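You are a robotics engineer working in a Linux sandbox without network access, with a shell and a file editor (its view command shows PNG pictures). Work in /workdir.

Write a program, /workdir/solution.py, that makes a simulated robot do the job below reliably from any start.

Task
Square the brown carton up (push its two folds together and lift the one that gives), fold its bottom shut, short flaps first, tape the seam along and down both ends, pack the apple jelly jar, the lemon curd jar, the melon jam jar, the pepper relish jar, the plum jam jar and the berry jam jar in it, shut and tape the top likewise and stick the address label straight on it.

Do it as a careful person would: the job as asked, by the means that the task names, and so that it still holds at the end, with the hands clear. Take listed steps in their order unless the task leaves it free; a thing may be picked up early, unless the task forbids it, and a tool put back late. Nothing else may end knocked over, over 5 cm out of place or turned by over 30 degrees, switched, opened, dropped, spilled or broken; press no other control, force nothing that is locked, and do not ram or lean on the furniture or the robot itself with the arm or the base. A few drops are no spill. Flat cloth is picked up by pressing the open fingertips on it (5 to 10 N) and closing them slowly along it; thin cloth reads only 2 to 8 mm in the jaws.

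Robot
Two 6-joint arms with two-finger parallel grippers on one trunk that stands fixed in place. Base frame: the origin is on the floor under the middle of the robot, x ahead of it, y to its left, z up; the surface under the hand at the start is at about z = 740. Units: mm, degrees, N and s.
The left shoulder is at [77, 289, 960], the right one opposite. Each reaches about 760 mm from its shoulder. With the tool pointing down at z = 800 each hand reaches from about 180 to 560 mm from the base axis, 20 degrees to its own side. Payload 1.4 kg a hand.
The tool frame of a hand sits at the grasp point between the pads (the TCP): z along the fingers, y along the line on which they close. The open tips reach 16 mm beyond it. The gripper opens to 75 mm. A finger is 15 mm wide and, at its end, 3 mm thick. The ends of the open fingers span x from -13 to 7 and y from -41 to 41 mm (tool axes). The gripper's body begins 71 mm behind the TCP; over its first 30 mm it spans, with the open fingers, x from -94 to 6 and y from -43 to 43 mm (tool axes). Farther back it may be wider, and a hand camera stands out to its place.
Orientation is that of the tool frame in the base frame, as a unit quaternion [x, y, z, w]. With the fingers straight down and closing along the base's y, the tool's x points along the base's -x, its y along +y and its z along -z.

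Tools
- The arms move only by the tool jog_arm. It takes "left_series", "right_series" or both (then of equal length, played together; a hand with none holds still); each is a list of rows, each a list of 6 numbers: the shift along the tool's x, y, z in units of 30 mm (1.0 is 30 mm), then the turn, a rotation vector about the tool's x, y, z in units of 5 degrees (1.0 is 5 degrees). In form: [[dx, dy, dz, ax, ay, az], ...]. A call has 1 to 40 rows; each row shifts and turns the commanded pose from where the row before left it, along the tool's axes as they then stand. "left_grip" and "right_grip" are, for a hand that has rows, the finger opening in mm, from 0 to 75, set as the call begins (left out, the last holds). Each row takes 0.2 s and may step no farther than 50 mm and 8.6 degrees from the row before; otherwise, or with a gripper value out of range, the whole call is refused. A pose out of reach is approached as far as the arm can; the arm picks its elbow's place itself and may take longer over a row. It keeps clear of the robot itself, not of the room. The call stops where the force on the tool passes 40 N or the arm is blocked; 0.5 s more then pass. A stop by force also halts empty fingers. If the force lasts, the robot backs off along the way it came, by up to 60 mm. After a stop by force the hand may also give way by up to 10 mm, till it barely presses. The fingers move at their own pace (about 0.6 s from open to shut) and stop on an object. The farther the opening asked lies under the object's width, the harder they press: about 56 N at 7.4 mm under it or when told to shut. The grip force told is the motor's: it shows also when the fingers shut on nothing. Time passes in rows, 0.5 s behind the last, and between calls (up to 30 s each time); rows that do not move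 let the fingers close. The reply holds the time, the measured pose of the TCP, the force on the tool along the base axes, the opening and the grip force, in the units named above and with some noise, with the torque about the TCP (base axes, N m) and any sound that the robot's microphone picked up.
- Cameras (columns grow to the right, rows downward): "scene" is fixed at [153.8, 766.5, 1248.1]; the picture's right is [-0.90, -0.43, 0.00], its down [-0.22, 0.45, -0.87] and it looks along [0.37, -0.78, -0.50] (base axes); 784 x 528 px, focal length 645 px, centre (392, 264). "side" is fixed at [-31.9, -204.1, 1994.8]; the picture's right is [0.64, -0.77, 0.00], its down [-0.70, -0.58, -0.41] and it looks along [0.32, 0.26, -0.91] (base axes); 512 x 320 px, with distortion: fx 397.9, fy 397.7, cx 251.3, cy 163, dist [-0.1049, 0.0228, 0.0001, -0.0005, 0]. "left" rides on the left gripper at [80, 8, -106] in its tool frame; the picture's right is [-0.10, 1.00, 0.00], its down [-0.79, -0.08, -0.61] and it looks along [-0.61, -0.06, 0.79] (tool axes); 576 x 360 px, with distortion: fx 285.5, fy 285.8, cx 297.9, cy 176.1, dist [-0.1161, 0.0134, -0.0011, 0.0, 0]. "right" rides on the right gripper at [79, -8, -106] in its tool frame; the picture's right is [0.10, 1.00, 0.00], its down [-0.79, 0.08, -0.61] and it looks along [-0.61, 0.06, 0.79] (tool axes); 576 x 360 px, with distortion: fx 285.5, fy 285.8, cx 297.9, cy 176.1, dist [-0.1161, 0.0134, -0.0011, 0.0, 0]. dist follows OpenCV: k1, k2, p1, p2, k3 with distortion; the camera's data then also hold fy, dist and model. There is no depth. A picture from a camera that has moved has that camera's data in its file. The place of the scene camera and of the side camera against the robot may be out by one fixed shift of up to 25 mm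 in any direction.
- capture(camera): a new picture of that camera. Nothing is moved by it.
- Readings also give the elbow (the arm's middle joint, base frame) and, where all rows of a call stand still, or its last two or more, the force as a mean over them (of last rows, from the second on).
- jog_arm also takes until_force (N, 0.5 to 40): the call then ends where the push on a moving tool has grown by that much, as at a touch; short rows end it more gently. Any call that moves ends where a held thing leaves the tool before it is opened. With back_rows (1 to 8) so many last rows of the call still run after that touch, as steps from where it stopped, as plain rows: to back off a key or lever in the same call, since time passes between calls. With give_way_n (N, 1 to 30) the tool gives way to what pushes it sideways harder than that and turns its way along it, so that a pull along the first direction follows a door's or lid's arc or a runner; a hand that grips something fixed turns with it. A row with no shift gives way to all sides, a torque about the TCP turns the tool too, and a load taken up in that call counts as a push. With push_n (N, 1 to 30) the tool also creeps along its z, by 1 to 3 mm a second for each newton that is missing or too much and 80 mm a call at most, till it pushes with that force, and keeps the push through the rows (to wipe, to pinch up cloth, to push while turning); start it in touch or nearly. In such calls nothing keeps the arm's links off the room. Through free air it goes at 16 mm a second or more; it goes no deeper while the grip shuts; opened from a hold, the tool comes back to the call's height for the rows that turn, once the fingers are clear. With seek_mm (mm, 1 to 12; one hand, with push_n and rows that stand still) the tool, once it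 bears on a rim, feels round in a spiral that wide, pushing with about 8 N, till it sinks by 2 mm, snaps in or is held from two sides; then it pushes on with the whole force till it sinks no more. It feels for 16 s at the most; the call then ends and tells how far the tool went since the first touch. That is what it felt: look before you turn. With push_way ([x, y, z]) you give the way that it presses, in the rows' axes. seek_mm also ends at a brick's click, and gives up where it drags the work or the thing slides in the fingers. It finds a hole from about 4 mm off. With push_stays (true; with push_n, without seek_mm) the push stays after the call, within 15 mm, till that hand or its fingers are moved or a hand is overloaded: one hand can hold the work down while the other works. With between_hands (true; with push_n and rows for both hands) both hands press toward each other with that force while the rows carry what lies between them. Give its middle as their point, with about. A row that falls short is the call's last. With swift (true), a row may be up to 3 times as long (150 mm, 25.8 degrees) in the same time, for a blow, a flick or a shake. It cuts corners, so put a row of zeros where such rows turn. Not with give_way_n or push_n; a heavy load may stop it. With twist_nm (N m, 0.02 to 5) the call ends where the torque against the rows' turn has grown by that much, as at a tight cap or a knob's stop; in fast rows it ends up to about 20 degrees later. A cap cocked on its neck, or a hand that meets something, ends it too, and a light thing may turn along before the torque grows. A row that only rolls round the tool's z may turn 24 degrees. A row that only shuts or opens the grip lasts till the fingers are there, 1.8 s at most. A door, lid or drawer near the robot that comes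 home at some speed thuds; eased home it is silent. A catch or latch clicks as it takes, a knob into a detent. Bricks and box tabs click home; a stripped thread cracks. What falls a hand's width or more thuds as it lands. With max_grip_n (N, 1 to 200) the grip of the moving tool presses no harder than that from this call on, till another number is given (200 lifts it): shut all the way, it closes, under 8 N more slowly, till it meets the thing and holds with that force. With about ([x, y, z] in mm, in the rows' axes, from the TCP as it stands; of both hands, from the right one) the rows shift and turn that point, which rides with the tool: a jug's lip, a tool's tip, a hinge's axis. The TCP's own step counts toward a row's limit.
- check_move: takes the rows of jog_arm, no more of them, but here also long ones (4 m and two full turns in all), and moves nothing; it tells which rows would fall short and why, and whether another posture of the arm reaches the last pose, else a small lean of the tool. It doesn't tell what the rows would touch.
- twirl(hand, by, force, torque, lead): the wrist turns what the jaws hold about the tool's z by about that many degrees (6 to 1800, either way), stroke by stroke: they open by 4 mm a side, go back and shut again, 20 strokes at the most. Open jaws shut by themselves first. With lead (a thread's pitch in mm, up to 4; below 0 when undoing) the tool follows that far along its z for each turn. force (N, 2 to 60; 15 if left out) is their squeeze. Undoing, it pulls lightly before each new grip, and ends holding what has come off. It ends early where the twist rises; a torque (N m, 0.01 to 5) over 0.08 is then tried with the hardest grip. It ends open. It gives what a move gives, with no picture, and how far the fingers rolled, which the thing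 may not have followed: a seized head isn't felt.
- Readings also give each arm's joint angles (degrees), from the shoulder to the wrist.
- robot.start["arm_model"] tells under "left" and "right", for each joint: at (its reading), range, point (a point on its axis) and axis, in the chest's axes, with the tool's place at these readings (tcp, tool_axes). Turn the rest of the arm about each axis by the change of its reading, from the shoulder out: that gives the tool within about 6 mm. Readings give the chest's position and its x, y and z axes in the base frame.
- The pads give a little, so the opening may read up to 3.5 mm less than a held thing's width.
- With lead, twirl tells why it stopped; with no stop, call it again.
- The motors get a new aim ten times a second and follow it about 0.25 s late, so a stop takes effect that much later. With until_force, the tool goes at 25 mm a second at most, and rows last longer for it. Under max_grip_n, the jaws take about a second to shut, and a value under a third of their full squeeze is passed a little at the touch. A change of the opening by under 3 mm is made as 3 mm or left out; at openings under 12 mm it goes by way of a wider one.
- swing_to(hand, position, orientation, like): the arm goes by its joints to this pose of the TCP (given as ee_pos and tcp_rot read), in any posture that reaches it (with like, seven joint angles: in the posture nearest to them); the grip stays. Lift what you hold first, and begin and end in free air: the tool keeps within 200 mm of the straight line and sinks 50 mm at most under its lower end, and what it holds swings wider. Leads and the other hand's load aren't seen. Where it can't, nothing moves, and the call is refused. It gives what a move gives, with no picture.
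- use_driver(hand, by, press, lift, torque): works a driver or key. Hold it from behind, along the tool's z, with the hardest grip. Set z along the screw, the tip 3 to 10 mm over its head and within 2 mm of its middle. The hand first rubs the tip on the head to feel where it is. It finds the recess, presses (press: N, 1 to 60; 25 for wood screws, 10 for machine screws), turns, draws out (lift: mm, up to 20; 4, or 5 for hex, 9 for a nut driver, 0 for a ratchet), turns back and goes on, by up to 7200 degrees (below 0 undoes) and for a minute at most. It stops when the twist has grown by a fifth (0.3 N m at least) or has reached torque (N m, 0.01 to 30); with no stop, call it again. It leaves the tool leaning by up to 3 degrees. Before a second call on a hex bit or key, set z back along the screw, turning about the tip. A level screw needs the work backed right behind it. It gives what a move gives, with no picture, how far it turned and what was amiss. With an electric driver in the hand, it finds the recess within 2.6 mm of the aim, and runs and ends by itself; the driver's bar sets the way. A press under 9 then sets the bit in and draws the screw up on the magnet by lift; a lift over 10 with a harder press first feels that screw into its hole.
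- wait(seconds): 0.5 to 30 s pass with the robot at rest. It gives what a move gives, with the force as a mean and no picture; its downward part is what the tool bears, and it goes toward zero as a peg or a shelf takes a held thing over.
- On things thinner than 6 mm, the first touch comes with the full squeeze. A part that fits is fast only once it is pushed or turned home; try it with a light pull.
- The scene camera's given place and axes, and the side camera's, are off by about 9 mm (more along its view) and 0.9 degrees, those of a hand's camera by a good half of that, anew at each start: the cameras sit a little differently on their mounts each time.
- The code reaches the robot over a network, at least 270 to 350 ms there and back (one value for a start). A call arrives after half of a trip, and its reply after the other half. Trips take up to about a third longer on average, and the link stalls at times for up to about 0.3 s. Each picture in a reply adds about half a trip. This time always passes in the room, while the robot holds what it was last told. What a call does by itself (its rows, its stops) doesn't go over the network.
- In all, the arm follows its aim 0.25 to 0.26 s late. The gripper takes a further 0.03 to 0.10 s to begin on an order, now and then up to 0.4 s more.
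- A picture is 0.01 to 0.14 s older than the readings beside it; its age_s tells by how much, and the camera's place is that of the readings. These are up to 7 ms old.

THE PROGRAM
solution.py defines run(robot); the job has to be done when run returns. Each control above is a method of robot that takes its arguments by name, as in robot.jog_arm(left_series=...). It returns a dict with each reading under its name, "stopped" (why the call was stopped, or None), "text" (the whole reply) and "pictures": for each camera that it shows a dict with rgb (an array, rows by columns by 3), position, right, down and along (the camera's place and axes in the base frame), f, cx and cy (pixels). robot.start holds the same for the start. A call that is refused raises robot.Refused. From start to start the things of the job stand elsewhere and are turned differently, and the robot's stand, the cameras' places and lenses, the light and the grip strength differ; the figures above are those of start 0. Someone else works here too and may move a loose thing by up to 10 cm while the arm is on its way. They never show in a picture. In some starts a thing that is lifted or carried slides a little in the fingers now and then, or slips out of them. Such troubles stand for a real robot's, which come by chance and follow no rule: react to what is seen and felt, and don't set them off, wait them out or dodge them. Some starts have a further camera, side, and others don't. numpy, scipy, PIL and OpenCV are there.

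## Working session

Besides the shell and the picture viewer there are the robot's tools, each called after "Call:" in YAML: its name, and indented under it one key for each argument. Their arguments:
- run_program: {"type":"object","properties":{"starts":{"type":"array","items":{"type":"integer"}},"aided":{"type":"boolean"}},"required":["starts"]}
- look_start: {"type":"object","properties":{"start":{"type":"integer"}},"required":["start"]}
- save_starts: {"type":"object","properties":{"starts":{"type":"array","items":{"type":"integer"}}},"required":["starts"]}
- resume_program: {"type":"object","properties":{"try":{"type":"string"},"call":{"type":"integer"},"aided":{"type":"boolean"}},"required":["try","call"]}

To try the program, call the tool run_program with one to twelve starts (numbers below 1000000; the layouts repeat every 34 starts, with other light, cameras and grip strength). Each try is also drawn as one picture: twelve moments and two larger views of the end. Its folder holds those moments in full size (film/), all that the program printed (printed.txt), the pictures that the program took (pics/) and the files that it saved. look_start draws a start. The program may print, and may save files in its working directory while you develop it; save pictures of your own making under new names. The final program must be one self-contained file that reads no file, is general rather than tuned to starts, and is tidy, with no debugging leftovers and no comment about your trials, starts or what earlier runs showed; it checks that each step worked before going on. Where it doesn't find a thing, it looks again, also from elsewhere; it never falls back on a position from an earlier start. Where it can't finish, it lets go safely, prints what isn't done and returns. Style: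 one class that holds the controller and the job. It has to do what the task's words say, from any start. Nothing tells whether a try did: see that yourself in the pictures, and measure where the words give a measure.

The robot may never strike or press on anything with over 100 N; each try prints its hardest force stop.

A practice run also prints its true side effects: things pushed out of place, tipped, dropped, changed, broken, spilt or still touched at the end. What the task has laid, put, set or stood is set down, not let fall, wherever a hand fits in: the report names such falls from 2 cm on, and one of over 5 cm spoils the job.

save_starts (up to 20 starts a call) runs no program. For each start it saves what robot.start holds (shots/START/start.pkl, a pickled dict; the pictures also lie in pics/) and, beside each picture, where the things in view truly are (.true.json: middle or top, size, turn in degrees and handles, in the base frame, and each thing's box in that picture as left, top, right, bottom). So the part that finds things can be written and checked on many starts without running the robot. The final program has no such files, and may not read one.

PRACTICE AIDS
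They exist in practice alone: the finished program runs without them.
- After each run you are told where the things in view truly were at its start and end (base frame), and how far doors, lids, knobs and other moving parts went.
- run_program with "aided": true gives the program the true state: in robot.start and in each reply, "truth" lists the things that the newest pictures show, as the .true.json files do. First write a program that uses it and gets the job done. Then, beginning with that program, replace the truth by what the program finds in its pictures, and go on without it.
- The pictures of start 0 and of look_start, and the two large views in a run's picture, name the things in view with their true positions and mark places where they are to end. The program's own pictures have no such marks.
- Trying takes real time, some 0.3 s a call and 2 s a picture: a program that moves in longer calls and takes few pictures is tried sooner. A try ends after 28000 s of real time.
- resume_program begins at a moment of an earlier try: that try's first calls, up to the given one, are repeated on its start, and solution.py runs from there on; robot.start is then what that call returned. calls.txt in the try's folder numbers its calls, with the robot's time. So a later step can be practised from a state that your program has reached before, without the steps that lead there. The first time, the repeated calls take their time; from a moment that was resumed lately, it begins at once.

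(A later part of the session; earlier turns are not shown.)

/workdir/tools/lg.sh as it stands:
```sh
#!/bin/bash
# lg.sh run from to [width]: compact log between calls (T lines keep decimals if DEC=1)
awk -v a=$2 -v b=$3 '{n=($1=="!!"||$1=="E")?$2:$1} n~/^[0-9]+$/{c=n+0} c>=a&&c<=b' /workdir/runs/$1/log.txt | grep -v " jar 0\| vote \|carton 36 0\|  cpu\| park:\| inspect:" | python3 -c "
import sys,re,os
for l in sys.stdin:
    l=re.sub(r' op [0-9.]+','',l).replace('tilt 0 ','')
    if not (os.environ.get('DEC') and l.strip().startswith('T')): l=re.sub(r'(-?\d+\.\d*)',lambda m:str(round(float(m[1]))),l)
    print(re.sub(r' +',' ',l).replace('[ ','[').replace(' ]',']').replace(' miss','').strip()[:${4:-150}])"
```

```bash
cd /workdir; cat src/65_opening.py
```

```text
    # ------------------------------------------------------------ opening the carton

    def flat_room(self, flat, more=0):
        """How far the flat carton, made that much longer, keeps from other things and from tipping off the table."""
        blocks = [standing(flat, flat[2], (2 * (LONG_HINGE + FLAP), LONG + SHORT + more, 13))]
        return min(self.room_for(blocks, ["flat"]), flat[0] - self.places["table edge"][0] - 60)

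    def turning_room(self, flat):
        """How good a place is to turn the flat carton any way; the nearer the better."""
        return min(self.flat_room(vec(*flat[:2], yaw)) for yaw in (-55, -35, 35, 55)) - flat[0] / 20

    def opening_room(self, flat):
        """How much room both hands have to open the flat carton in a place and to stand it up."""
        lying = opened(flat)
        room = min(self.flat_room(flat, 10), self.room_for(carton_blocks(lying), ["flat"]))
        if room > -5:
            steps = [{hand: at_fold(hand, flat, -12, 0) for hand in HANDS}, *(opening_ways(flat, corner) for corner in (23, 60, 94))]
            nip = nip_upper(lying, nip_bend(lying))
            room = min(room, self.room("right", 40, ["flat", "table"])(nip, backed(nip, 35)) + 6,
                       *(self.room(hand, AT_FOLD[hand][2], ["flat", "table"])(*(ways[hand] for ways in steps)) for hand in HANDS))
            return min(room, 20) - np.sum(((flat - (460, 70, 0)) / (32, 65, 9)) ** 2)
        return room - 40

    def best_spot(self, merit):
        return max(vec(*product(range(380, 511, 10), range(-80, 241, 15), (0, -10, -20))), key=merit)

    def flat_path(self, goal):
        """Places through which the flat carton may slide to a goal, keeping as clear of things as it can."""
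        start = self.places["flat"] * (1, 1, 0) + Z * wrap(self.places["flat"][2])
        low, high = np.minimum(start, goal), np.maximum(start, goal)
        places = vec(start, goal, *product(np.arange(low[0] - 60, high[0] + 21, 20), np.arange(low[1] - 80, high[1] + 81, 20),
                                           np.linspace(low[2], high[2], 2 + int((high[2] - low[2]) / 7))))
        crowding = 1 + ((CLEAR - vec(*map(self.flat_room, places))) / 8) ** 3
        apart = cdist(places * (1, 1, 3), places * (1, 1, 3))
        before = dijkstra((apart < 48) * (apart + 2) * (crowding[:, None] + crowding), indices=1, return_predecessors=True)[1]
        path = [0]
        while path[-1] != 1:
            path.append(before[path[-1]])
        return stepped(places[path])

    def slide_flat(self, merit):
        """Slide the flat carton till its place is nearly as good as any."""
        goal = self.best_spot(merit)
        for attempt in range(9):
            self.park("right")
            self.seek("left", "flat")
            if merit(self.places["flat"]) > merit(goal) - 5 - attempt:
                return
            self.places["flat"] = self.slide("flat", self.flat_path(goal), TABLE + 13, 210, self.weight())
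        raise self.Failed("the flat carton does not go to its place")

    def square_up(self):
        """Push the folds together and lift the right one, which gives."""
        self.slide_flat(self.opening_room)
        flat = self.places["flat"]
        for hand in HANDS:
            self.travel(hand, at_fold(hand, flat, -12, 50), grip=AT_FOLD[hand][2])
        self.move({hand: [at_fold(hand, flat, -10, 12)] for hand in HANDS}, step=12)
        self.settle(*HANDS)
        sunk = self.feel({hand: at_fold(hand, flat, -8, 0, press=3) for hand in HANDS})
        self.require(max(map(abs, sunk.values())) < 8, "the fingers did not come down beside the carton")
        inward = {"left": 12, "right": -8}
        self.move({hand: [at_fold(hand, flat, inward[hand], -sunk[hand], 0, squeeze, 3 - SIDE[hand]) for squeeze in (0, 3, 6)]
                   for hand in HANDS}, step=3, rest=2)
        felt = {hand: (inward[hand] - SIDE[hand] * rz(flat[2])[:, 1] @ self.miss(hand), -sunk[hand]) for hand in HANDS}
        self.require(abs(felt["left"][0] + felt["right"][0]) < 9, "the fingers did not meet the carton's folds")

        def span():
            return self.point("left", self.way["left"].at) - self.point("right", self.way["right"].at)

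        def follow(*stages):
            steps = [opening_ways(flat, corner, squeeze, felt) for corner, squeeze in stages]
            self.move({hand: [ways[hand] for ways in steps] for hand in HANDS}, step=5, rest=2)
        shut = np.linalg.norm(span())
        follow((0, 7), (10, 8), (23, 9))
        for squeeze in (12, 15, 18, 21, 23.5, 26):
            follow((23, squeeze))
            if np.linalg.norm(span()) < shut - 3:
                break
        else:
            follow((23, 9), (10, 7), (0, 4), (0, 0))
            raise self.Failed("the carton's fold does not give")
        stages = (35, 6), (50, 4), (58, 3), (70, 3), (80, 3)
        follow(*(stage for stage in stages if SHORT * sin(stage[0]) > -span()[2]), (94, 3))
        away = {"right": ((0, -45, -5), (0, -110, -25), (0, -150, -25), (0, -150, 60)), "left": (NONE, NONE, (0, 14, 12), (0, 25, 90))}
        self.move({hand: [self.shifted(hand, rz(flat[2]) @ by) for by in away[hand]] for hand in HANDS}, step=5)
        del self.places["flat"]
        self.carton = opened(flat)

    def swing_up(self, goal, first):
        """How the lying carton, held by its flap and tipped that far at first, goes upright and to a goal, step by step."""
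        lying, room = self.carton, self.room("right", 0, ["carton", "table"])
        point = lying.axes.T @ (nip_upper(lying).p - lying.centre)
        start, end = within(lying, *point), within(goal, *point)

        def steps(nearer, aside, delay):
            spot = vec(end[0] - nearer, end[1] + aside * (start[1] - end[1]))
            swing = [tipped(lying, first + (90 - first) * t, point, spot - (0, (spot[1] - start[1]) * (1 - t ** delay)), t)
                     for t in np.linspace(0, 1, 7)]
            carry = [goal._replace(centre=centre) for centre in np.linspace(swing[-1].centre, goal.centre, 4)[1:]]
            return [swing[0], *(lifted(carton, 12) for carton in swing[1:] + carry)]

        def merit(path):
            hand = room(*map(nip_upper, path))
            return min(hand, 12) + 3 * min(hand, 3) + 2 * min(self.room_for(carton_blocks(carton), ["carton"]) for carton in path[1:-1])
        return max((steps(*choice) for choice in product((0, 30, 60), (0, 0.3, 0.6, 1), (0, 1.5))), key=merit)

    def stand_up(self):
        """Take the opened carton by a flap and stand it on its top flaps."""
        self.park("left")
        goal = self.best_place(upright(400, -10), self.shutting_ease)
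        self.track("right", *(resting(sheared(self.carton, corner)) for corner in (30, 58)), sheared(goal, 50))
        if self.carton.axes[2, 2] > 0.9:
            return
        lying, goal, bend = self.carton, sheared(goal, self.carton.corner), nip_bend(self.carton)
        start, path = nip_upper(lying, bend), self.swing_up(goal, bend - 8)
        self.travel("right", backed(start, 35), grip=44, exact=True)
        self.go("right", start, step=8)
        self.go("right", raised(start, 1.4 * (bend - 15)), grip=16, step=8)
        self.take("right", "carton", (0.7, 12))
        self.go("right", *(nip_upper(carton, give) for carton, give in zip(path, [8, 6, 4, 2] + [0] * 6)), step=12)
        self.go("right", raised(nip_upper(goal), -4), step=5)
        self.release("right", 30)
        self.carton = goal
        self.go("right", backed(nip_upper(goal), 20), backed(nip_upper(goal, -8), 50))
        self.track("right", lying)
        self.require(self.carton.axes[2, 2] > 0.9, "the carton does not stand")
```

```bash
cd /workdir; tools/lg.sh 126_start3 215 292 200 | cut -c1-200
```

```text
215 release:1533 r [349 -410 772] [0 0 -1]
216 clear_table:1658 r [344 -415 854] [0 -1 0]
217 locate plum jam 24 True [346 -410 0] moved [-3 0 0] err [-2 -5 0]
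T end [509 228 736] yaw 83 tilt 6 corner 2 ft=0 lt=0
MARK 2 call 219 t 511
== 2 square the carton up
223 flat 1 1
223 locate flat 36 True [508 226 83] moved [0 -1 0] err [-1 -1 1]
224 slide:1581 l [506 225 795] [-2 -1 -3]
225 slide:1581 r [320 -346 974] [2 0 0]
226 slide:1582 l [507 226 792] [-2 -1 -6]
227 slide:1582 l [503 226 792] [-5 0 -6]
228 slide:1582 l [511 225 800] [3 -1 2]
229 slide:1583 l [502 228 756] [-6 2 3]
230 slide:1583 l [502 228 756] [-6 2 0]
230 feel {'left': -3}
231 slide:1589 l [464 110 756] [4 0 0]
232 slide:1593 l [462 111 756] [5 1 0]
233 slide:1593 l [462 111 757] [6 1 1]
234 slide:1594 l [456 111 806] [0 2 0]
238 flat 0 0
238 locate flat 36 False [460 110 21] moved [0 0 0] err [-14 -6 -25]
238 flat 1 1
238 locate flat 144 True [470 114 46] moved [10 4 25] err [-5 -2 0]
239 slide:1581 l [431 213 797] [2 2 -1]
240 slide:1581 r [508 20 798] [-3 3 0]
241 slide:1582 l [426 212 797] [-2 2 -1] r [512 20 800] [1 2 2]
242 slide:1582 l [433 211 801] [4 0 3] r [512 19 800] [2 1 2]
243 slide:1583 l [423 212 755] [-6 1 2] r [502 7 757] [-8 -10 4]
244 slide:1583 l [423 212 755] [-6 1 -1] r [502 7 757] [-8 -10 0]
244 feel {'left': -2, 'right': -4}
245 slide:1589 l [508 171 757] [7 4 2] r [420 -27 757] [0 0 -1]
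246 slide:1593 l [507 170 755] [11 6 0] r [420 -27 757] [0 0 0]
247 slide:1593 l [504 168 755] [12 7 0] r [419 -27 757] [1 0 0]
248 slide:1594 l [495 166 805] [3 4 0] r [419 -27 804] [0 0 -3]
252 flat 1 1
252 locate flat 36 True [476 62 3] moved [16 -8 3] err [1 -4 0]
253 square_up:1803 l [453 256 797] [2 2 3]
254 square_up:1803 r [470 -131 798] [-2 -1 -1]
255 square_up:1804 l [453 252 758] [2 0 2] r [471 -130 760] [-1 -1 -1]
256 square_up:1805 l [451 251 756] [0 -1 0]
257 square_up:1806 l [448 251 746] [-3 2 2] r [467 -130 750] [-5 -4 1]
258 square_up:1806 l [448 251 746] [-3 2 0] r [467 -130 750] [-5 -4 0]
258 feel {'left': -2, 'right': -1}
259 square_up:1809 l [453 222 750] [1 -7 4] r [466 -131 750] [-5 -5 0]
260 follow:1819 l [449 184 762] [-3 -38 16] r [456 -91 817] [-15 28 9]
261 follow:1819 l [446 171 767] [-6 -51 21] r [450 -83 822] [-21 35 14]
263 follow:1819 l [450 211 762] [-3 -12 4] r [460 45 895] [-3 15 8]
265 square_up:1832 l [450 245 846] [-1 -2 -2] r [471 -123 939] [0 -3 -8]
T end [474 67 747] yaw 2 corner 2 fb=0 ft=0 lb=0 lt=0
MARK 3 call 267 t 662
== 3 stand the carton up
272 carton 120 0
E 276 track [474 66 747] yaw 2 corner 2 [2 0 1 0]
T track [474 67 747] yaw 2 tilt 1 corner 2 bb=0 bt=0 fb=0 ft=0 lb=0
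276 TROUBLE stand the carton up the right hand cannot reach its place
at ['stand_up:1863', 'travel:1206', 'require:984']
T trouble [474 67 747] yaw 2 tilt 1 corner 2 bb=0 bt=0 fb=0 ft=0 lb=0
280 release:1533 l [383 356 1182] [-2 0 1]
281 release:1533 r [434 -30 924] [-1 -1 -4]
282 withdraw:2240 r [440 -61 988] [-1 -1 -6]
== 3 stand the carton up
E 289 track [473 66 747] yaw 2 corner 2 [4 0 4 0]
T track [474 67 747] yaw 2 tilt 1 corner 2 bb=0 bt=0 fb=0 ft=0 lb=0
289 TROUBLE stand the carton up the right hand cannot reach its place
at ['stand_up:1863', 'travel:1206', 'require:984']
T trouble [474 67 747] yaw 2 tilt 1 corner 2 bb=0 bt=0 fb=0 ft=0 lb=0
```

```bash
cd /workdir; cat src/80_job.py; cat src/75_turning.py
```

```text
    # ------------------------------------------------------------ the job

    def steps(self):
        def shutting(end):
            return [(f"fold the {end}'s right flap", lambda: self.fold_short_flap(RIGHT)),
                    (f"fold the {end}'s left flap", lambda: self.fold_short_flap(LEFT)),
                    (f"fold the {end}'s long flaps", self.fold_long_flaps),
                    (f"tack the {end}", self.tack),
                    (f"tape the {end}", self.tape)]
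        return [("find the things", self.survey),
                ("move the jars aside", self.clear_table),
                ("square the carton up", self.square_up),
                ("stand the carton up", self.stand_up),
                ("lay the tape gun ready", self.ready_gun),
                *shutting("bottom"),
                ("tip the carton over", self.tip_over),
                ("set the carton upright", self.set_upright),
                ("pack the jars", self.pack),
                *shutting("top"),
                ("put the tape gun back", self.return_gun),
                ("make room for the label", self.make_room_for_label),
                ("stick the label on", self.stick_label),
                ("draw the hands back", lambda: self.park(*HANDS))]

    def put_back(self):
        """After a trouble, take a jar or the gun back to where it was; if it has slipped out, note where."""
        for hand in HANDS:
            self.anchor(hand)
        if self.holding in ("gun", *JAR_HUES):
            hand, way, width = self.taken
            self.rest(hand)
            if abs(self.opening(hand) - width) < 4:
                self.bring_down(hand, way)
            else:
                self.places[self.holding] = vec(*self.point(hand, self.load[hand][1])[:2], self.places[self.holding][2])

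    def withdraw(self):
        """Let go and take both hands away."""
        for hand in HANDS:
            self.release(hand, min(self.opening(hand) + 12, WIDE))
            if np.linalg.norm(self.way[hand].p - self.parking[hand].p) > 30:
                ways = [way for way in (backed(self.way[hand], 45), raised(backed(self.way[hand], 45), 35)) if self.reach(hand, way)[1] > 2]
                with suppress(self.Failed):
                    self.go(hand, self.way[hand], *ways, step=10)
                if np.linalg.norm(self.miss(hand)) > 20:
                    self.anchor(hand)
        self.park(*HANDS)

    def work(self):
        """Do the steps in turn, each with a few tries; tell what is left if one cannot be done."""
        steps, troubles = self.steps(), []
        while steps and len(troubles) < 4:
            try:
                if troubles:
                    self.put_back()
                    self.withdraw()
                steps[0][1]()
                steps, troubles = steps[1:], []
            except (self.Failed, self.robot.Refused) as trouble:
                self.note("TROUBLE", steps[0][0], trouble)
                troubles.append(trouble)
        if steps:
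            print(f"Stopped: {troubles[-1]}. Not done: " + "; ".join(text for text, _ in steps) + ".")
            for wind_up in (self.put_back, self.withdraw):
                with suppress(self.Failed, self.robot.Refused):
                    wind_up()


def run(robot):
    Packer(robot).work()

    # ------------------------------------------------------------ turning the carton over

    def clasps(self, grip_point, goal, roll):
        """The carton, lifted by a point of its ends and tipped a quarter turn away from the robot
        onto a place, step by step; with each step the pivot, the azimuth and the hands' roll."""
        steps = []
        for t, up in [(0, 0), *((t, 12) for t in np.linspace(0, 1, 11)), (1, -3)]:
            between = tipped(self.carton, 90 * t, grip_point, goal, min(2 * t, 1))
            steps.append((between, within(between, *grip_point) + Z * up, heading(between), roll - 90 * t))
        return steps

    def quarter_turn(self, grip_point, wanted):
        """Tip the carton between both hands, and put it down near a place."""
        rooms = {hand: self.room(hand, 50, ["carton", "table"]) for hand in HANDS}
        edge = self.places["table edge"][0]

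        def merit(goal, steps):
            hands = min(rooms[hand](*(clasp(hand, *steps[k][1:], off) for k, off in ((0, 16), (4, 0), (8, 0), (-1, 16))))
                        for hand in HANDS)
            space = min(self.room_for(carton_blocks(carton), ["carton"]) for carton, *_ in steps[3::2])
            footing = steps[-1][0].centre[0] - edge - 45
            return min(hands, 15) + 3 * min(hands, 2) + min(space, 24) + 2 * min(space, footing, 12) - np.linalg.norm(goal - wanted) / 8
        self.shift(lambda carton: 2 * max(self.ease(carton, lambda carton: [
            (hand, clasp(hand, within(carton, *grip_point), heading(carton), roll, off)) for hand in HANDS for off in (0, 16)])
            for roll in ROLLS), 6)
        plans = [(goal, self.clasps(grip_point, goal, roll))
                 for goal, roll in product(vec(*product(range(340, 461, 20), (-20, 0, 20))), ROLLS)]
        steps = max(plans, key=lambda plan: merit(*plan))[1]
        for hand in HANDS:
            self.travel(hand, clasp(hand, *steps[0][1:], 16), grip=50)
        self.settle(*HANDS)
        self.move({hand: [clasp(hand, *steps[0][1:], 5), clasp(hand, *steps[0][1:], 1, 8)] for hand in HANDS}, step=4)
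        self.move({hand: [clasp(hand, *step[1:], 1, 8) for step in steps[1:]] for hand in HANDS}, step=8, swing=3)
        self.carton = steps[-1][0]
        self.move({hand: [clasp(hand, *steps[-1][1:], off) for off in (4, 16)] for hand in HANDS}, step=8)

    def tip_over(self):
        self.quarter_turn(vec(0, -15, 0), (410, 0))

    def set_upright(self):
        self.quarter_turn(vec(0, 0, -22), self.best_place(upright(410, -20, lower=90), self.packing_ease).centre[:2])
        self.carton = upright(*self.carton.centre[:2], lower=90)

    # ------------------------------------------------------------ the label

    def label_ways(self, label):
        """The way to pinch the label's free end, with the hand as level as the arm allows, and to peel it off."""
        edge = vec(*label[:2], LABEL_HEIGHT) - rz(label[2]) @ X * LABEL_SIZE[0] / 2
        for level in (19, 16, 13, 10, 7):
            ways = [level_hand(edge + rz(label[2]) @ vec(forth, 0, up), label[2], 58 + share * level) for forth, up, share in
                    ((-45, 55, 0.2), (-18, 5, 1), (15, 5, 1), (12, 10, 1), (2, 15, 0.9), (-20, 24, 0.6), (-40, 42, 0.3), (-50, 78, 0), (-50, 118, 0))]
            if min(self.reach("right", way)[1] for way in ways[1:4]) > 6:
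                break
        return ways

    def make_room_for_label(self):
        self.park("left")
        self.seek("right", "label")
        hand = np.vstack([self.arm("right", self.reach("right", way)[0], hand_balls("right", 36))
                          for way in self.label_ways(self.places["label"])])
        self.shift(lambda carton: min(block_gap(hand, stacked(carton_blocks(carton))), self.ease(carton, label_needs)))

    def peel_label(self):
        self.approach("right", "label", lambda label: self.label_ways(label)[0], 56)
        _, before, pinch, *peel = self.label_ways(self.places["label"])
        self.go("right", before, grip=36, exact=True)
        self.go("right", pinch, step=6, exact=True)
        self.grip("right", 0, max_grip_n=5)
        self.take("right", "address label", (-1, 1.5), balls=[0, 0, 60, 45])
        self.go("right", *peel, step=5)

    def stick_label(self):
        """Lay the label along the back flap; the left hand presses it down while the right one slides out."""
        carton = self.carton
        self.peel_label()
        lay, press = partial(laying, carton), partial(on_label, carton)
        self.travel("right", lay(20, 100), exact=True)
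        self.go("right", lay(20, 70), exact=True)
        self.go("right", lay(20, 58), lay(26, 45), lay(34, 25), lay(37, 8), step=5)
        self.carried["right"] = np.zeros((0, 4))
        self.travel("left", press(-40, 30), grip=0, exact=True)
        self.go("left", press(-40, 0, 4), press(-40, 0, 8), step=5)
        self.go("left", press(-40, 15), press(-8, 25), press(-8, 0, 4), press(-8, 0, 9), step=5)
        self.release("right", 10)
        self.go("right", *(lay(*stage) for stage in ((50, 10), (65, 10), (80, 12), (100, 20), (130, 40))), step=4)
        self.go("left", press(-8, 25), press(38, 25), press(38, 0, 4), press(38, 0, 8), step=5)
        self.go("left", press(38, 25), press(-60, 70), step=8)
        self.check_label()

    def check_label(self):
        self.park("left")
        self.track("right")
        self.places["stuck label"] = vec(*within(self.carton, 0, 30, 0)[:2], heading(self.carton) + 90)
        self.seek("right", "stuck label")
        self.note("label", self.places["stuck label"], self.carton.centre, heading(self.carton))
        self.require(abs(wrap(self.places["stuck label"][2] - heading(self.carton), 90)) < 9, "the label is askew")
```

```bash
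cd /workdir; cat dev.py; cat src/39_poses.py
```

```text
"""Development harness: logs, compares with the truth (aided runs), saves states and views."""
import os; os.environ.setdefault("OMP_NUM_THREADS","1"); os.environ.setdefault("OPENBLAS_NUM_THREADS","1")
import sys,glob,pickle,os,time,traceback; sys.path.insert(0,'/workdir')
from packer import *
import packer; cv2.setNumThreads(1)
np.set_printoptions(precision=1,suppress=True,linewidth=220)
LOG=None; T0=time.time()
def log(*a):
    global LOG
    if LOG is None: LOG=open('log.txt','w')
    print(*[round(float(x),2) if isinstance(x,(float,np.floating)) else x for x in a],file=LOG,flush=True)
def parts(th,fl):
    e,n,a=np.eye(3); s=cos(th)*e+sin(th)*n; si=sin(th)*e-cos(th)*n
    W={'front':(105*e,n,89,51.5),'back':(105*e+150*s,-n,89,51.5),'left':(75*s,si,85,47.5),'right':(210*e+75*s,-si,85,47.5)}
    o={}
    for k,(c,inn,far,h) in W.items():
        o['brown carton'+('' if k=='front' else f' {k} wall')]=c
        for end,sg in(('bottom',1),('top',-1)):
            nm=f'brown carton {k} {end} flap'; f=fl.get(nm,0); o[nm]=c+sg*a*(h+(far-h)*cos(f))+inn*(far-h)*sin(f)
    return o
def tube(F):
    """centre, frame (e,n,a), corner from fresh truth"""
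    th=[t['now'] if 'back' not in k else 180-t['now'] for k,t in F.items() if k.endswith(' wall')]
    if not th: return None
    th=np.mean(th); P=parts(th,{k:t['now'] for k,t in F.items() if 'flap' in k}); ks=[k for k in P if k in F]
    if len(ks)<3: return None
    A=np.array([P[k] for k in ks]); B=np.array([F[k]['centre'] for k in ks],float)
    R=Rotation.align_vectors(B-B.mean(0),A-A.mean(0))[0].as_matrix(); o=B.mean(0)-R@A.mean(0)
    return o+R@vec(105+75*cos(th),75*sin(th),0),R,th
def true_places(T):
    P={k:vec(*T[k+' jar']['centre'][:2],0) for k in JAR_HUES if k+' jar' in T}
    if 'red tape gun' in T: P['gun']=vec(*T['red tape gun']['centre'][:2],T['red tape gun']['yaw'])
    if 'address label' in T: P['label']=vec(*T['address label']['centre'][:2],wrap(T['address label']['yaw']+90))
    if 'brown carton' in T:
        c=T['brown carton']; P['flat']=np.r_[np.array(c['centre'][:2])+rz(c['yaw'])[:2,0]*75,wrap(c['yaw']+90)]
    return P
class Counter:
    def __init__(s,robot): s.r=robot; s.n=0; s.T={}; s.F={}; s.moved=True; s.clock=0
    def __getattr__(s,k):
        f=getattr(s.r,k)
        if k in('start','Refused'): return f
        def g(*a,**kw):
            s.n+=1; r=f(*a,**kw); s.clock=r.get('clock',s.clock)
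            if k!='capture': s.moved=True
            else:
                if s.moved: s.F={}
                s.moved=False
                for t in r.get('truth') or []: s.T[t['name']]=s.F[t['name']]=t
            ex=[l for l in r['text'].split('\n') if l and not l.startswith(('clock','left_','right_','chest','left joints','right joints','stops so far','stopped in'))] if k!='capture' else []
            if ex or r.get('stopped'): log('   !!',s.n,(r.get('stopped') or '')[:120],ex)
            return r
        return g
class Stop(Exception): pass
class Dev(Packer):
    sounds=[]; verbose=False; upto=None; strict=False; gauge=NONE; index=0
    def __init__(s,robot,state=None,**options):
        robot=Counter(robot)
        if robot.start['clock']>5:
            def off(f):
                d=pickle.load(open(f,'rb')); r=d['reading']
                return abs(d.get('clock',r['clock'])-robot.start['clock'])+sum(np.abs(np.subtract(r[h+'_ee_pos'],robot.start[h+'_ee_pos'])).sum() for h in HANDS)
            n=os.getcwd().split('_start')[1]
            f=min([f for f in glob.glob(f'/workdir/runs/*_start{n}/*.state') if int(f.split('/')[3][:3])>82],key=off); log('resumed',f,off(f)); state=f[14:-6]
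        if state:
            s.__dict__.update(pickle.load(open('/workdir/runs/'+state+'.state','rb'))); robot.n=s.calls; robot.T=s.T; s.robot=robot
        else: super().__init__(robot)
        s.options=options; s.seen=[]
    def note(s,*w):
        log('  ',s.robot.n,*w)
        if w[0]=='TROUBLE':
            log('     at',[f'{f.name}:{f.lineno}' for f in traceback.extract_tb(w[2].__traceback__) if f.filename.endswith('packer.py')][1:])
            s.tell('trouble')
            if s.options.get('strict'): raise Stop()
    def ours(s,p):
        "a true place in the program's frame"
        return rz(s.gauge[2])@(vec(*p[:2],0)-(450,0,0))+(450+s.gauge[0],s.gauge[1],0)+Z*p[2]
    def true_carton(s):
        t=tube(s.robot.F)
        if not t: return None
        c,R,th=t; return s.ours(c),rz(s.gauge[2])@R,th,{''.join(w[0] for w in k[13:].split())[:2]:round(t['now'],1) for k,t in sorted(s.robot.F.items()) if 'flap' in k}
    def tell(s,tag,capture=True):
        if capture: s.robot.capture(camera='scene')
        t=s.true_carton()
        if t:
            c,R,th,fl=t; tilt=np.degrees(np.arccos(min(1,np.abs(R[2]).max())))
            log('   T',tag,c,f'yaw {atan(R[0,0],-R[1,0]):.1f} tilt {tilt:.0f} corner {th:.1f}',*[f'{k}={v}' for k,v in fl.items()])
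        if s.packed and t:
            J={k[:3]:R.T@(s.ours(vec(*s.robot.F[k+' jar']['centre']))-c) for k in s.packed if k+' jar' in s.robot.F}
            if J: log('   J',*[f'{k}{np.round(v*(1,-1,-1) if R[2,2]<0 else v)}' for k,v in J.items()])
    def survey(s):
        super().survey(); P=true_places(s.robot.T); ks=[k for k in P if k in s.places]
        def res(g): s.gauge=g; return np.concatenate([(s.ours(P[k])-s.places[k])[:2] for k in ks])
        if ks:
            s.gauge=least_squares(res,NONE,loss='soft_l1').x
            log('gauge',s.gauge,*[f'{k[:3]}{s.off(k,P[k])}' for k in ks])
        log({k:v for k,v in s.places.items() if k not in JAR_HUES})
    def off(s,k,p):
        d=s.places[k]-s.ours(p); return np.r_[d[:2],0 if k in JAR_HUES else wrap(d[2]-s.gauge[2])]
    def look(s,*c):
        v=super().look(*c); s.seen=(s.seen+v)[-6:]; return v
    def locate(s,name,views,reach):
        before=s.places[name]; ok=super().locate(name,views,reach); P=true_places(s.robot.F)
        log('  ',s.robot.n,'locate',name,reach,ok,s.places[name],'moved',s.places[name]-before,'err',s.off(name,P[name]) if name in P else None)
        return ok
    def find(s,name,views,*a,**k):
        ok=super().find(name,views,*a,**k); return ok
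    def track(s,hand,*others):
        s.seen=[]; guess=(s.carton,*others)
        try: super().track(hand,*others)
        finally:
            c=s.carton; log('   E',s.robot.n,'track',c.centre,f'yaw {heading(c):.1f} corner {c.corner:.0f}',c.upper); s.tell('track',False)
            pickle.dump(dict(views=[v._replace(tones={}) for v in s.seen],guess=guess,result=c,truth=s.true_carton()),open(f'track{s.robot.n:03d}.pkl','wb'))
        s.save(f'{s.index}_{s.robot.n}')
    def feel(s,ways,tries=2):
        d=super().feel(ways,tries); log('  ',s.robot.n,'feel',{h:round(float(x),1) for h,x in d.items()}); return d
    def take(s,hand,name,*a,**k):
        try: super().take(hand,name,*a,**k)
        finally: log('  ',s.robot.n,'take',hand,name,s.opening(hand),'miss',s.miss(hand))
    def play(s,aims,*a,**k):
        if time.time()-T0>s.options.get('limit',4500): log('TIME LIMIT'); raise Stop()
        super().play(aims,*a,**k)
        if s.options.get('verbose') and s.robot.n>=s.options.get('since',0):
            where=[f'{f.name}:{f.lineno}' for f in traceback.extract_stack()[::-1] if f.filename.endswith('packer.py') and f.name not in('move','go','play','feel','settle','travel','rest','grip')][:1]
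            log('      ',s.robot.n,*where,*[f'{h[0]} {s.point(h,s.way[h].at)} miss {s.miss(h)} op {s.opening(h)}' for h in aims])
            if (s.options['verbose']>1 or s.index in s.options.get('watch',())) and any(s.way[h].force.any() or s.holding for h in aims): s.tell('')
    def go(s,hand,*ways,**k):
        if s.options.get('split') and len(ways)>1 and (s.holding or any(w.force.any() for w in ways)):
            for w in ways[:-1]: super().go(hand,w,**{**k,'exact':False})
            ways=ways[-1:]
        super().go(hand,*ways,**k)
    def move(s,paths,**k):
        n=max(map(len,paths.values()))
        if s.options.get('split')==2 and len(paths)>1 and n>1 and any(w.force.any() for p in paths.values() for w in p):
            for i in range(n):
                super().move({h:[p[min(i,len(p)-1)]] for h,p in paths.items()},**k)
                if s.options.get('hands'): [s.robot.capture(camera=h) for h in HANDS]
        else: super().move(paths,**k)
    def mark(s,name):
        s.reading=s.robot.wait(seconds=0.5); s.save(name); log('MARK',name,'call',s.calls,'t',s.reading['clock'])
    def save(s,name):
        s.calls=s.robot.n; s.T=s.robot.T; s.reading={k:v for k,v in s.reading.items() if k not in('pictures','truth')}; s.clock=s.robot.clock
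        pickle.dump({k:v for k,v in s.__dict__.items() if k not in('robot','seen','options')},open(name+'.state','wb'))
    def seek(s,*a):
        super().seek(*a); s.save(f'{s.index}_{s.robot.n}')
    def steps(s):
        def wrapped(k,text,step):
            def f():
                if k>=s.options.get('upto',99): raise Stop()
                log('==',k,text); t=time.process_time(); step(); s.tell('end'); s.index=k+1; log('   cpu',time.process_time()-t,'wall',round(time.time()-T0)); s.mark(str(k+1))
            return text,f
        return [wrapped(k,*st) for k,st in enumerate(super().steps())][s.index:]
def runner(state=None,cls=None,**options):
    def run(robot):
        try: (cls or Dev)(robot,state,**options).work()
        except Stop: pass
        except Exception: log(traceback.format_exc()); print('CRASH')
    return run


# ---------------------------------------------------------------- how the hands meet the things

PAD = vec(-3, 0, 0)
NIP = vec(-3, 0, 8)
KNUCKLE = vec(-3, 0, 13)
ROLLER = vec(141.5, -50.5, GUN_MIDDLE)
ON_TOP, ON_END = LONG_HINGE + 13.5, LONG / 2 + 16  # the roller's axis on the shut carton, from the carton's middle
ROLLS = (46, 54, 62)  # how far the hands may be rolled as they clasp the carton to tip it
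ASIDE = -410.0  # jars wait to the right of this y
CARRY_HEIGHT = TABLE + 35  # where a jar is held to be moved on the table
# The folds give only when pushed at the level of their creases. With the outer finger on the table,
# the inner one is at that height above it when the hand has that tilt and opening.
AT_FOLD = {"left": (4.0, 24, 4.0), "right": (8.7, 20, 19.4)}
# The hand on the gun's handle, in the gun's axes: as it may be taken to be moved, and as it is used.
GUN_CARRIES = [Way(vec(-68, -17, GUN_MIDDLE - 4), R) for R in (lean(0, 24), lean(0, 5), lean(180, 5), lean(180, 24))]
GUN_USE = Way(vec(-65, -17, GUN_MIDDLE - 8), ry(-15) @ DOWN @ rz(180))
GUN_BALLS = vec([-135, -17, 0, 22], [-45, -17, 0, 22], [105, -25, 0, 28], [141, -50, -14, 15], [141, -50, 14, 15],
                *[(33 + 30 * cos(a), 8 + 30 * sin(a), 0, 29) for a in range(0, 360, 60)]) + (0, 0, GUN_MIDDLE, 0)
# Where the jars go: along the carton, the TCP's place across it, the hand's tilt along and across it,
# and the height at which the jar is held.
Slot = namedtuple("Slot", "along across tilt side hold")
SLOTS = [Slot(along, across, tilt, side, hold) for along, tilt, hold in ((-73, 40, 772), (68, 3, 780), (-5, 0, 778))
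         for across, side in ((-23, -13), (28, 18))]


def stretch(spot):
    """How far a spot on the table is from the right arm's foot."""
    return np.linalg.norm((spot - shoulder("right"))[:2])


def raised(way, by):
    return way._replace(p=way.p + Z * by, force=NONE)


def backed(way, by):
    return way._replace(p=way.p - way.R[:, 2] * by, force=NONE)


def over(way, share=1.0):
    """Above and behind a way point, where the hand's camera sees what the hand is going for."""
    return raised(backed(way, 40 * share), 40 * share)


def stepped(places):
    """A path through places (x, y, yaw) in short steps."""
    return np.vstack([places[0], *(np.linspace(a, b, 2 + int(np.linalg.norm((b - a) * (1, 1, 3)) / 15))[1:]
                                   for a, b in zip(places, places[1:]))])


def heading(carton):
    """The azimuth of the direction across the carton's length."""
    return atan(carton.axes[0, 0], -carton.axes[1, 0])


def within(carton, along, across, up):
    return carton.centre + carton.axes @ vec(along, across, up)


def aimed(azimuth, tilt, x):
    """The axes of a tool that is tilted toward an azimuth, with its x as near as may be to a direction."""
    z = lean(azimuth, tilt)[:, 2]
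    return frame(z, cross(z, x))


def sheared(carton, corner):
    """The carton with another corner angle and its front wall where it was."""
    shift = vec(cos(corner) - cos(carton.corner), sin(corner) - sin(carton.corner), 0) * SHORT / 2
    return carton._replace(centre=within(carton, *shift), corner=corner)


def tipped(carton, tilt, point, spot, share):
    """The carton tipped away from the robot about its length. One of its points has gone a share
    of the way to a spot, and that share of its heading is gone."""
    axes = rz(heading(carton) * (1 - share)) @ ry(tilt) @ rz(-heading(carton)) @ carton.axes
    pivot = within(carton, *point) * (1 - share) + vec(*spot[:2], 0) * share
    return resting(carton._replace(centre=pivot - axes @ point, axes=axes))


def lifted(carton, by):
    return carton._replace(centre=carton.centre + Z * by)


def folded(carton, flap, fold):
    return carton._replace(upper=np.where(np.arange(4) == flap, fold, carton.upper))


def at_fold(hand, flat, inward, up, lean_more=0, squeeze=0, press=0):
    """A fingertip at a crease of the flat carton, or some way inward of it and above it."""
    (height, tilt, opening), side = AT_FOLD[hand], SIDE[hand]
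    R = rz(flat[2]) @ rx(-side * (tilt + lean_more)) @ ry(-np.interp(flat[0], (400, 520), (14, 25))) @ DOWN
    outward = rz(flat[2]) @ Y * side
    point = vec(*flat[:2], TABLE + height + up) + rz(flat[2]) @ X * -15 + outward * ((LONG + SHORT) / 2 - inward)
    return place(point, R, -outward * squeeze - Z * press, (4, -side * (opening / 2 + 3), 16))


def opening_shift(flat):
    """How far the carton slides to the right as it opens, to stay within the right hand's reach."""
    return np.clip(flat[1] - 70, 0, 150)


def opening_ways(flat, corner, squeeze=0, felt=None):
    """Both hands at the folds of the carton opened that far; felt tells where they met the folds."""
    (left, left_up), (right, right_up) = ((felt or {}).get(hand, (0, 0)) for hand in HANDS)
    shift, climb = np.interp(corner, (55, 90), (0, opening_shift(flat))), np.interp(corner, (45, 58), (0, 12))
    rise, hard = SHORT * sin(corner) - np.interp(corner, (50, 90), (0, 12)), max(squeeze - 12, 0)
    return {"left": at_fold("left", flat, left + shift + climb * cos(corner) / max(sin(corner), 0.5), left_up + climb,
                            np.interp(corner, (60, 90), (0, 10)), squeeze - hard / 2, 0.7 * hard),
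            "right": at_fold("right", flat, right - shift + SHORT * (1 - cos(corner)) * (1 - min(hard, 3) / 5), right_up + rise,
                             np.interp(corner, (10, 23, 50, 90), (0, 22, 22, 10)), squeeze, hard / 5)}


def opened(flat):
    """The lying carton as it springs back after the opening."""
    return resting(sheared(flat_carton(*(flat - rz(flat[2]) @ Y * opening_shift(flat))), 44))


def on_flap(carton, flap, fold, tilt, up=62, along=0, off=0, push=0, extra=NONE, slant=0):
    """Fingertips on an upper flap, side by side along its crease."""
    (middle, out, level), a = walls(carton)[flap], carton.axes[:, 2]
    rising, inward = a * cos(fold) - out * sin(fold), -out * cos(fold) - a * sin(fold)
    hinge = middle + a * (SHORT_HINGE, LONG_HINGE)[flap // 2] + level * along
    R = aimed(atan(-out[1], -out[0]) + slant, tilt, out)
    return place(hinge + rising * up - inward * (9 + off), R, inward * push + extra, KNUCKLE)


def nip_front(hand, carton):
    """The fingers about the top of the front flap, on the hand's own side."""
    (middle, _, e), (_, n, a) = walls(carton)[FRONT], carton.axes.T
    side = SIDE[hand]
    R = turn(-side * 33 * n) @ frame(-a, side * n)
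    aside = np.interp(90 + side * (carton.corner - 90), (42, 80), (46, 70))
    return place(middle - e * side * aside + a * (LONG_HINGE + FLAP - 19), R, at=NIP)


def nip_bend(carton):
    """How steeply the hand has to come at a flap of the lying carton, to keep the wrist off the trunk."""
    return np.interp(carton.centre[0], (380, 410, 480), (42, 35, 15))


def nip_upper(carton, bend=0):
    """The right hand's fingers about the flap of the wall that is uppermost in the lying carton."""
    (middle, _, e), (_, n, a) = walls(carton)[BACK], carton.axes.T
    R = turn(-bend * e) @ turn(30 * n) @ frame(-a, -n)
    return place(middle - e * 30 + a * (LONG_HINGE + FLAP - 22), R, at=NIP)


def nip_back(carton, fold, press=0):
    """The left hand's fingers about the left end of the back flap, with their flat sides toward the seam."""
    e, n, a = carton.axes.T
    rising = a * cos(fold) - n * sin(fold)
    z = e * cos(28) - rising * sin(28)
    return place(within(carton, -90, (SHORT + CARD) / 2, LONG_HINGE) + rising * 53, frame(z, cross(z, rising)), -a * press, NIP)


def on_short_flaps(carton, height, along=0, push=0):
    """The right hand's open fingers, one on each short flap."""
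    e, _, a = carton.axes.T
    return place(within(carton, along, -25, SHORT_HINGE + 2 + height), turn(20 * e) @ frame(-a, -e), -a * push)


def on_long_flaps(carton, fold, push=0):
    """The right hand's half open fingers across the seam, one of them going with the front flap."""
    _, n, a = carton.axes.T
    point = within(carton, 85, 54 * (sin(fold) - 1) - 2 * cos(fold), LONG_HINGE + 2 + 54 * cos(fold))
    return place(point, lean(heading(carton) + 90, 45), push * (n * np.interp(fold, (48, 74, 82), (0.33, 0.14, -0.08)) - a))


def on_front_edge(carton, height, force=NONE):
    """The right hand's shut fingers on the shut carton, laid low to leave the seam free."""
    return place(within(carton, 38, -57, LONG_HINGE + 2.5 + height), lean(heading(carton) + 15, 68, -78), force)


def on_gun(gun, grasp):
    return Way(vec(*gun[:2], 0) + rz(gun[2]) @ grasp.p, rz(gun[2]) @ grasp.R)


def rolling(carton, along, up, slope, force=NONE, across=0):
    """The left hand with the gun's roller at a place of the carton and its nose sloping to the right."""
    e, _, a = carton.axes.T
    nose, keel = e * sin(slope) - a * cos(slope), e * cos(slope) + a * sin(slope)
    R = np.column_stack([nose, keel, cross(nose, keel)]) @ GUN_USE.R
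    return place(within(carton, along, across, up), R, carton.axes @ force, GUN_USE.R.T @ (ROLLER - GUN_USE.p))


def clasp(hand, pivot, azimuth, roll, off=0, push=0):
    """Open fingertips against the end wall on the hand's side, rolled about the carton's length."""
    inward, under = rz(azimuth) @ -Y * SIDE[hand], rz(azimuth) @ ry(-roll) @ -Z
    z, x = inward * cos(16) + under * sin(16), under * cos(16) - inward * sin(16)
    return place(pivot - inward * (LONG / 2 + CARD + off), frame(z, cross(z, x)), inward * push, (-8, 0, 16))


def on_jar(spot, azimuth, tilt, height):
    """The fingers about a jar; a hand that lies low takes it nearer to its tips."""
    return place(vec(*spot[:2], height), lean(azimuth, tilt), at=PAD + Z * np.interp(tilt, (45, 63, 65), (0, 11, 20)))


def in_carton(carton, along, across, height, tilt, side=0):
    """The right hand with a jar in the open carton."""
    R = turn(side * carton.axes[:, 0]) @ lean(heading(carton) + 90, tilt)
    return place(vec(*within(carton, along, across, 0)[:2], height), R, at=PAD)


def into_slot(carton, slot):
    """The way down to a jar's slot, with the wrist and the camera clear of the flaps."""
    entry, tilt = min(slot.along, 30) + 15 * (slot.along < -30), max(slot.tilt, 15)
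    return [in_carton(carton, entry, 0, 975, tilt), in_carton(carton, entry, 0, 935, tilt),
            in_carton(carton, slot.along, 0, 850, slot.tilt),
            *(in_carton(carton, slot.along, slot.across, slot.hold + up, slot.tilt, slot.side) for up in (38, 12))]


def level_hand(point, azimuth, tilt=57):
    """The right hand nearly level, with its fingers one above the other."""
    return place(point, lean(azimuth, tilt, 90))


def laying(carton, along, up):
    """The right hand with the label over the back flap."""
    return level_hand(within(carton, along, 26, LONG_HINGE + 2 + up), heading(carton) + 90)


def on_label(carton, along, up, push=0):
    """The left hand's shut fingers on the label."""
    return place(within(carton, along, 28, LONG_HINGE + 2 + up), aimed(heading(carton) - 70, 20, Y), -Z * push)


def shutting_needs(carton):
    """The hands' way points that are hardest to reach in shutting and taping a carton."""
    return [("left", backed(nip_back(carton, 75), 45)), ("left", nip_back(carton, 40)), ("left", on_flap(carton, LEFT, 0, 45, off=30)),
            ("left", rolling(carton, -ON_END, -5, 50)), ("left", rolling(carton, 140, 84, 20)),
            ("right", on_short_flaps(carton, 105, 15)), ("right", on_flap(carton, RIGHT, 124, 24))]


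def packing_needs(carton):
    return [("right", way) for slot in SLOTS[::2] for way in into_slot(carton, slot)[::2]]


def label_needs(carton):
    return [("right", laying(carton, 20, 100)), ("right", laying(carton, 130, 40)), ("left", on_label(carton, 38, 25))]
```

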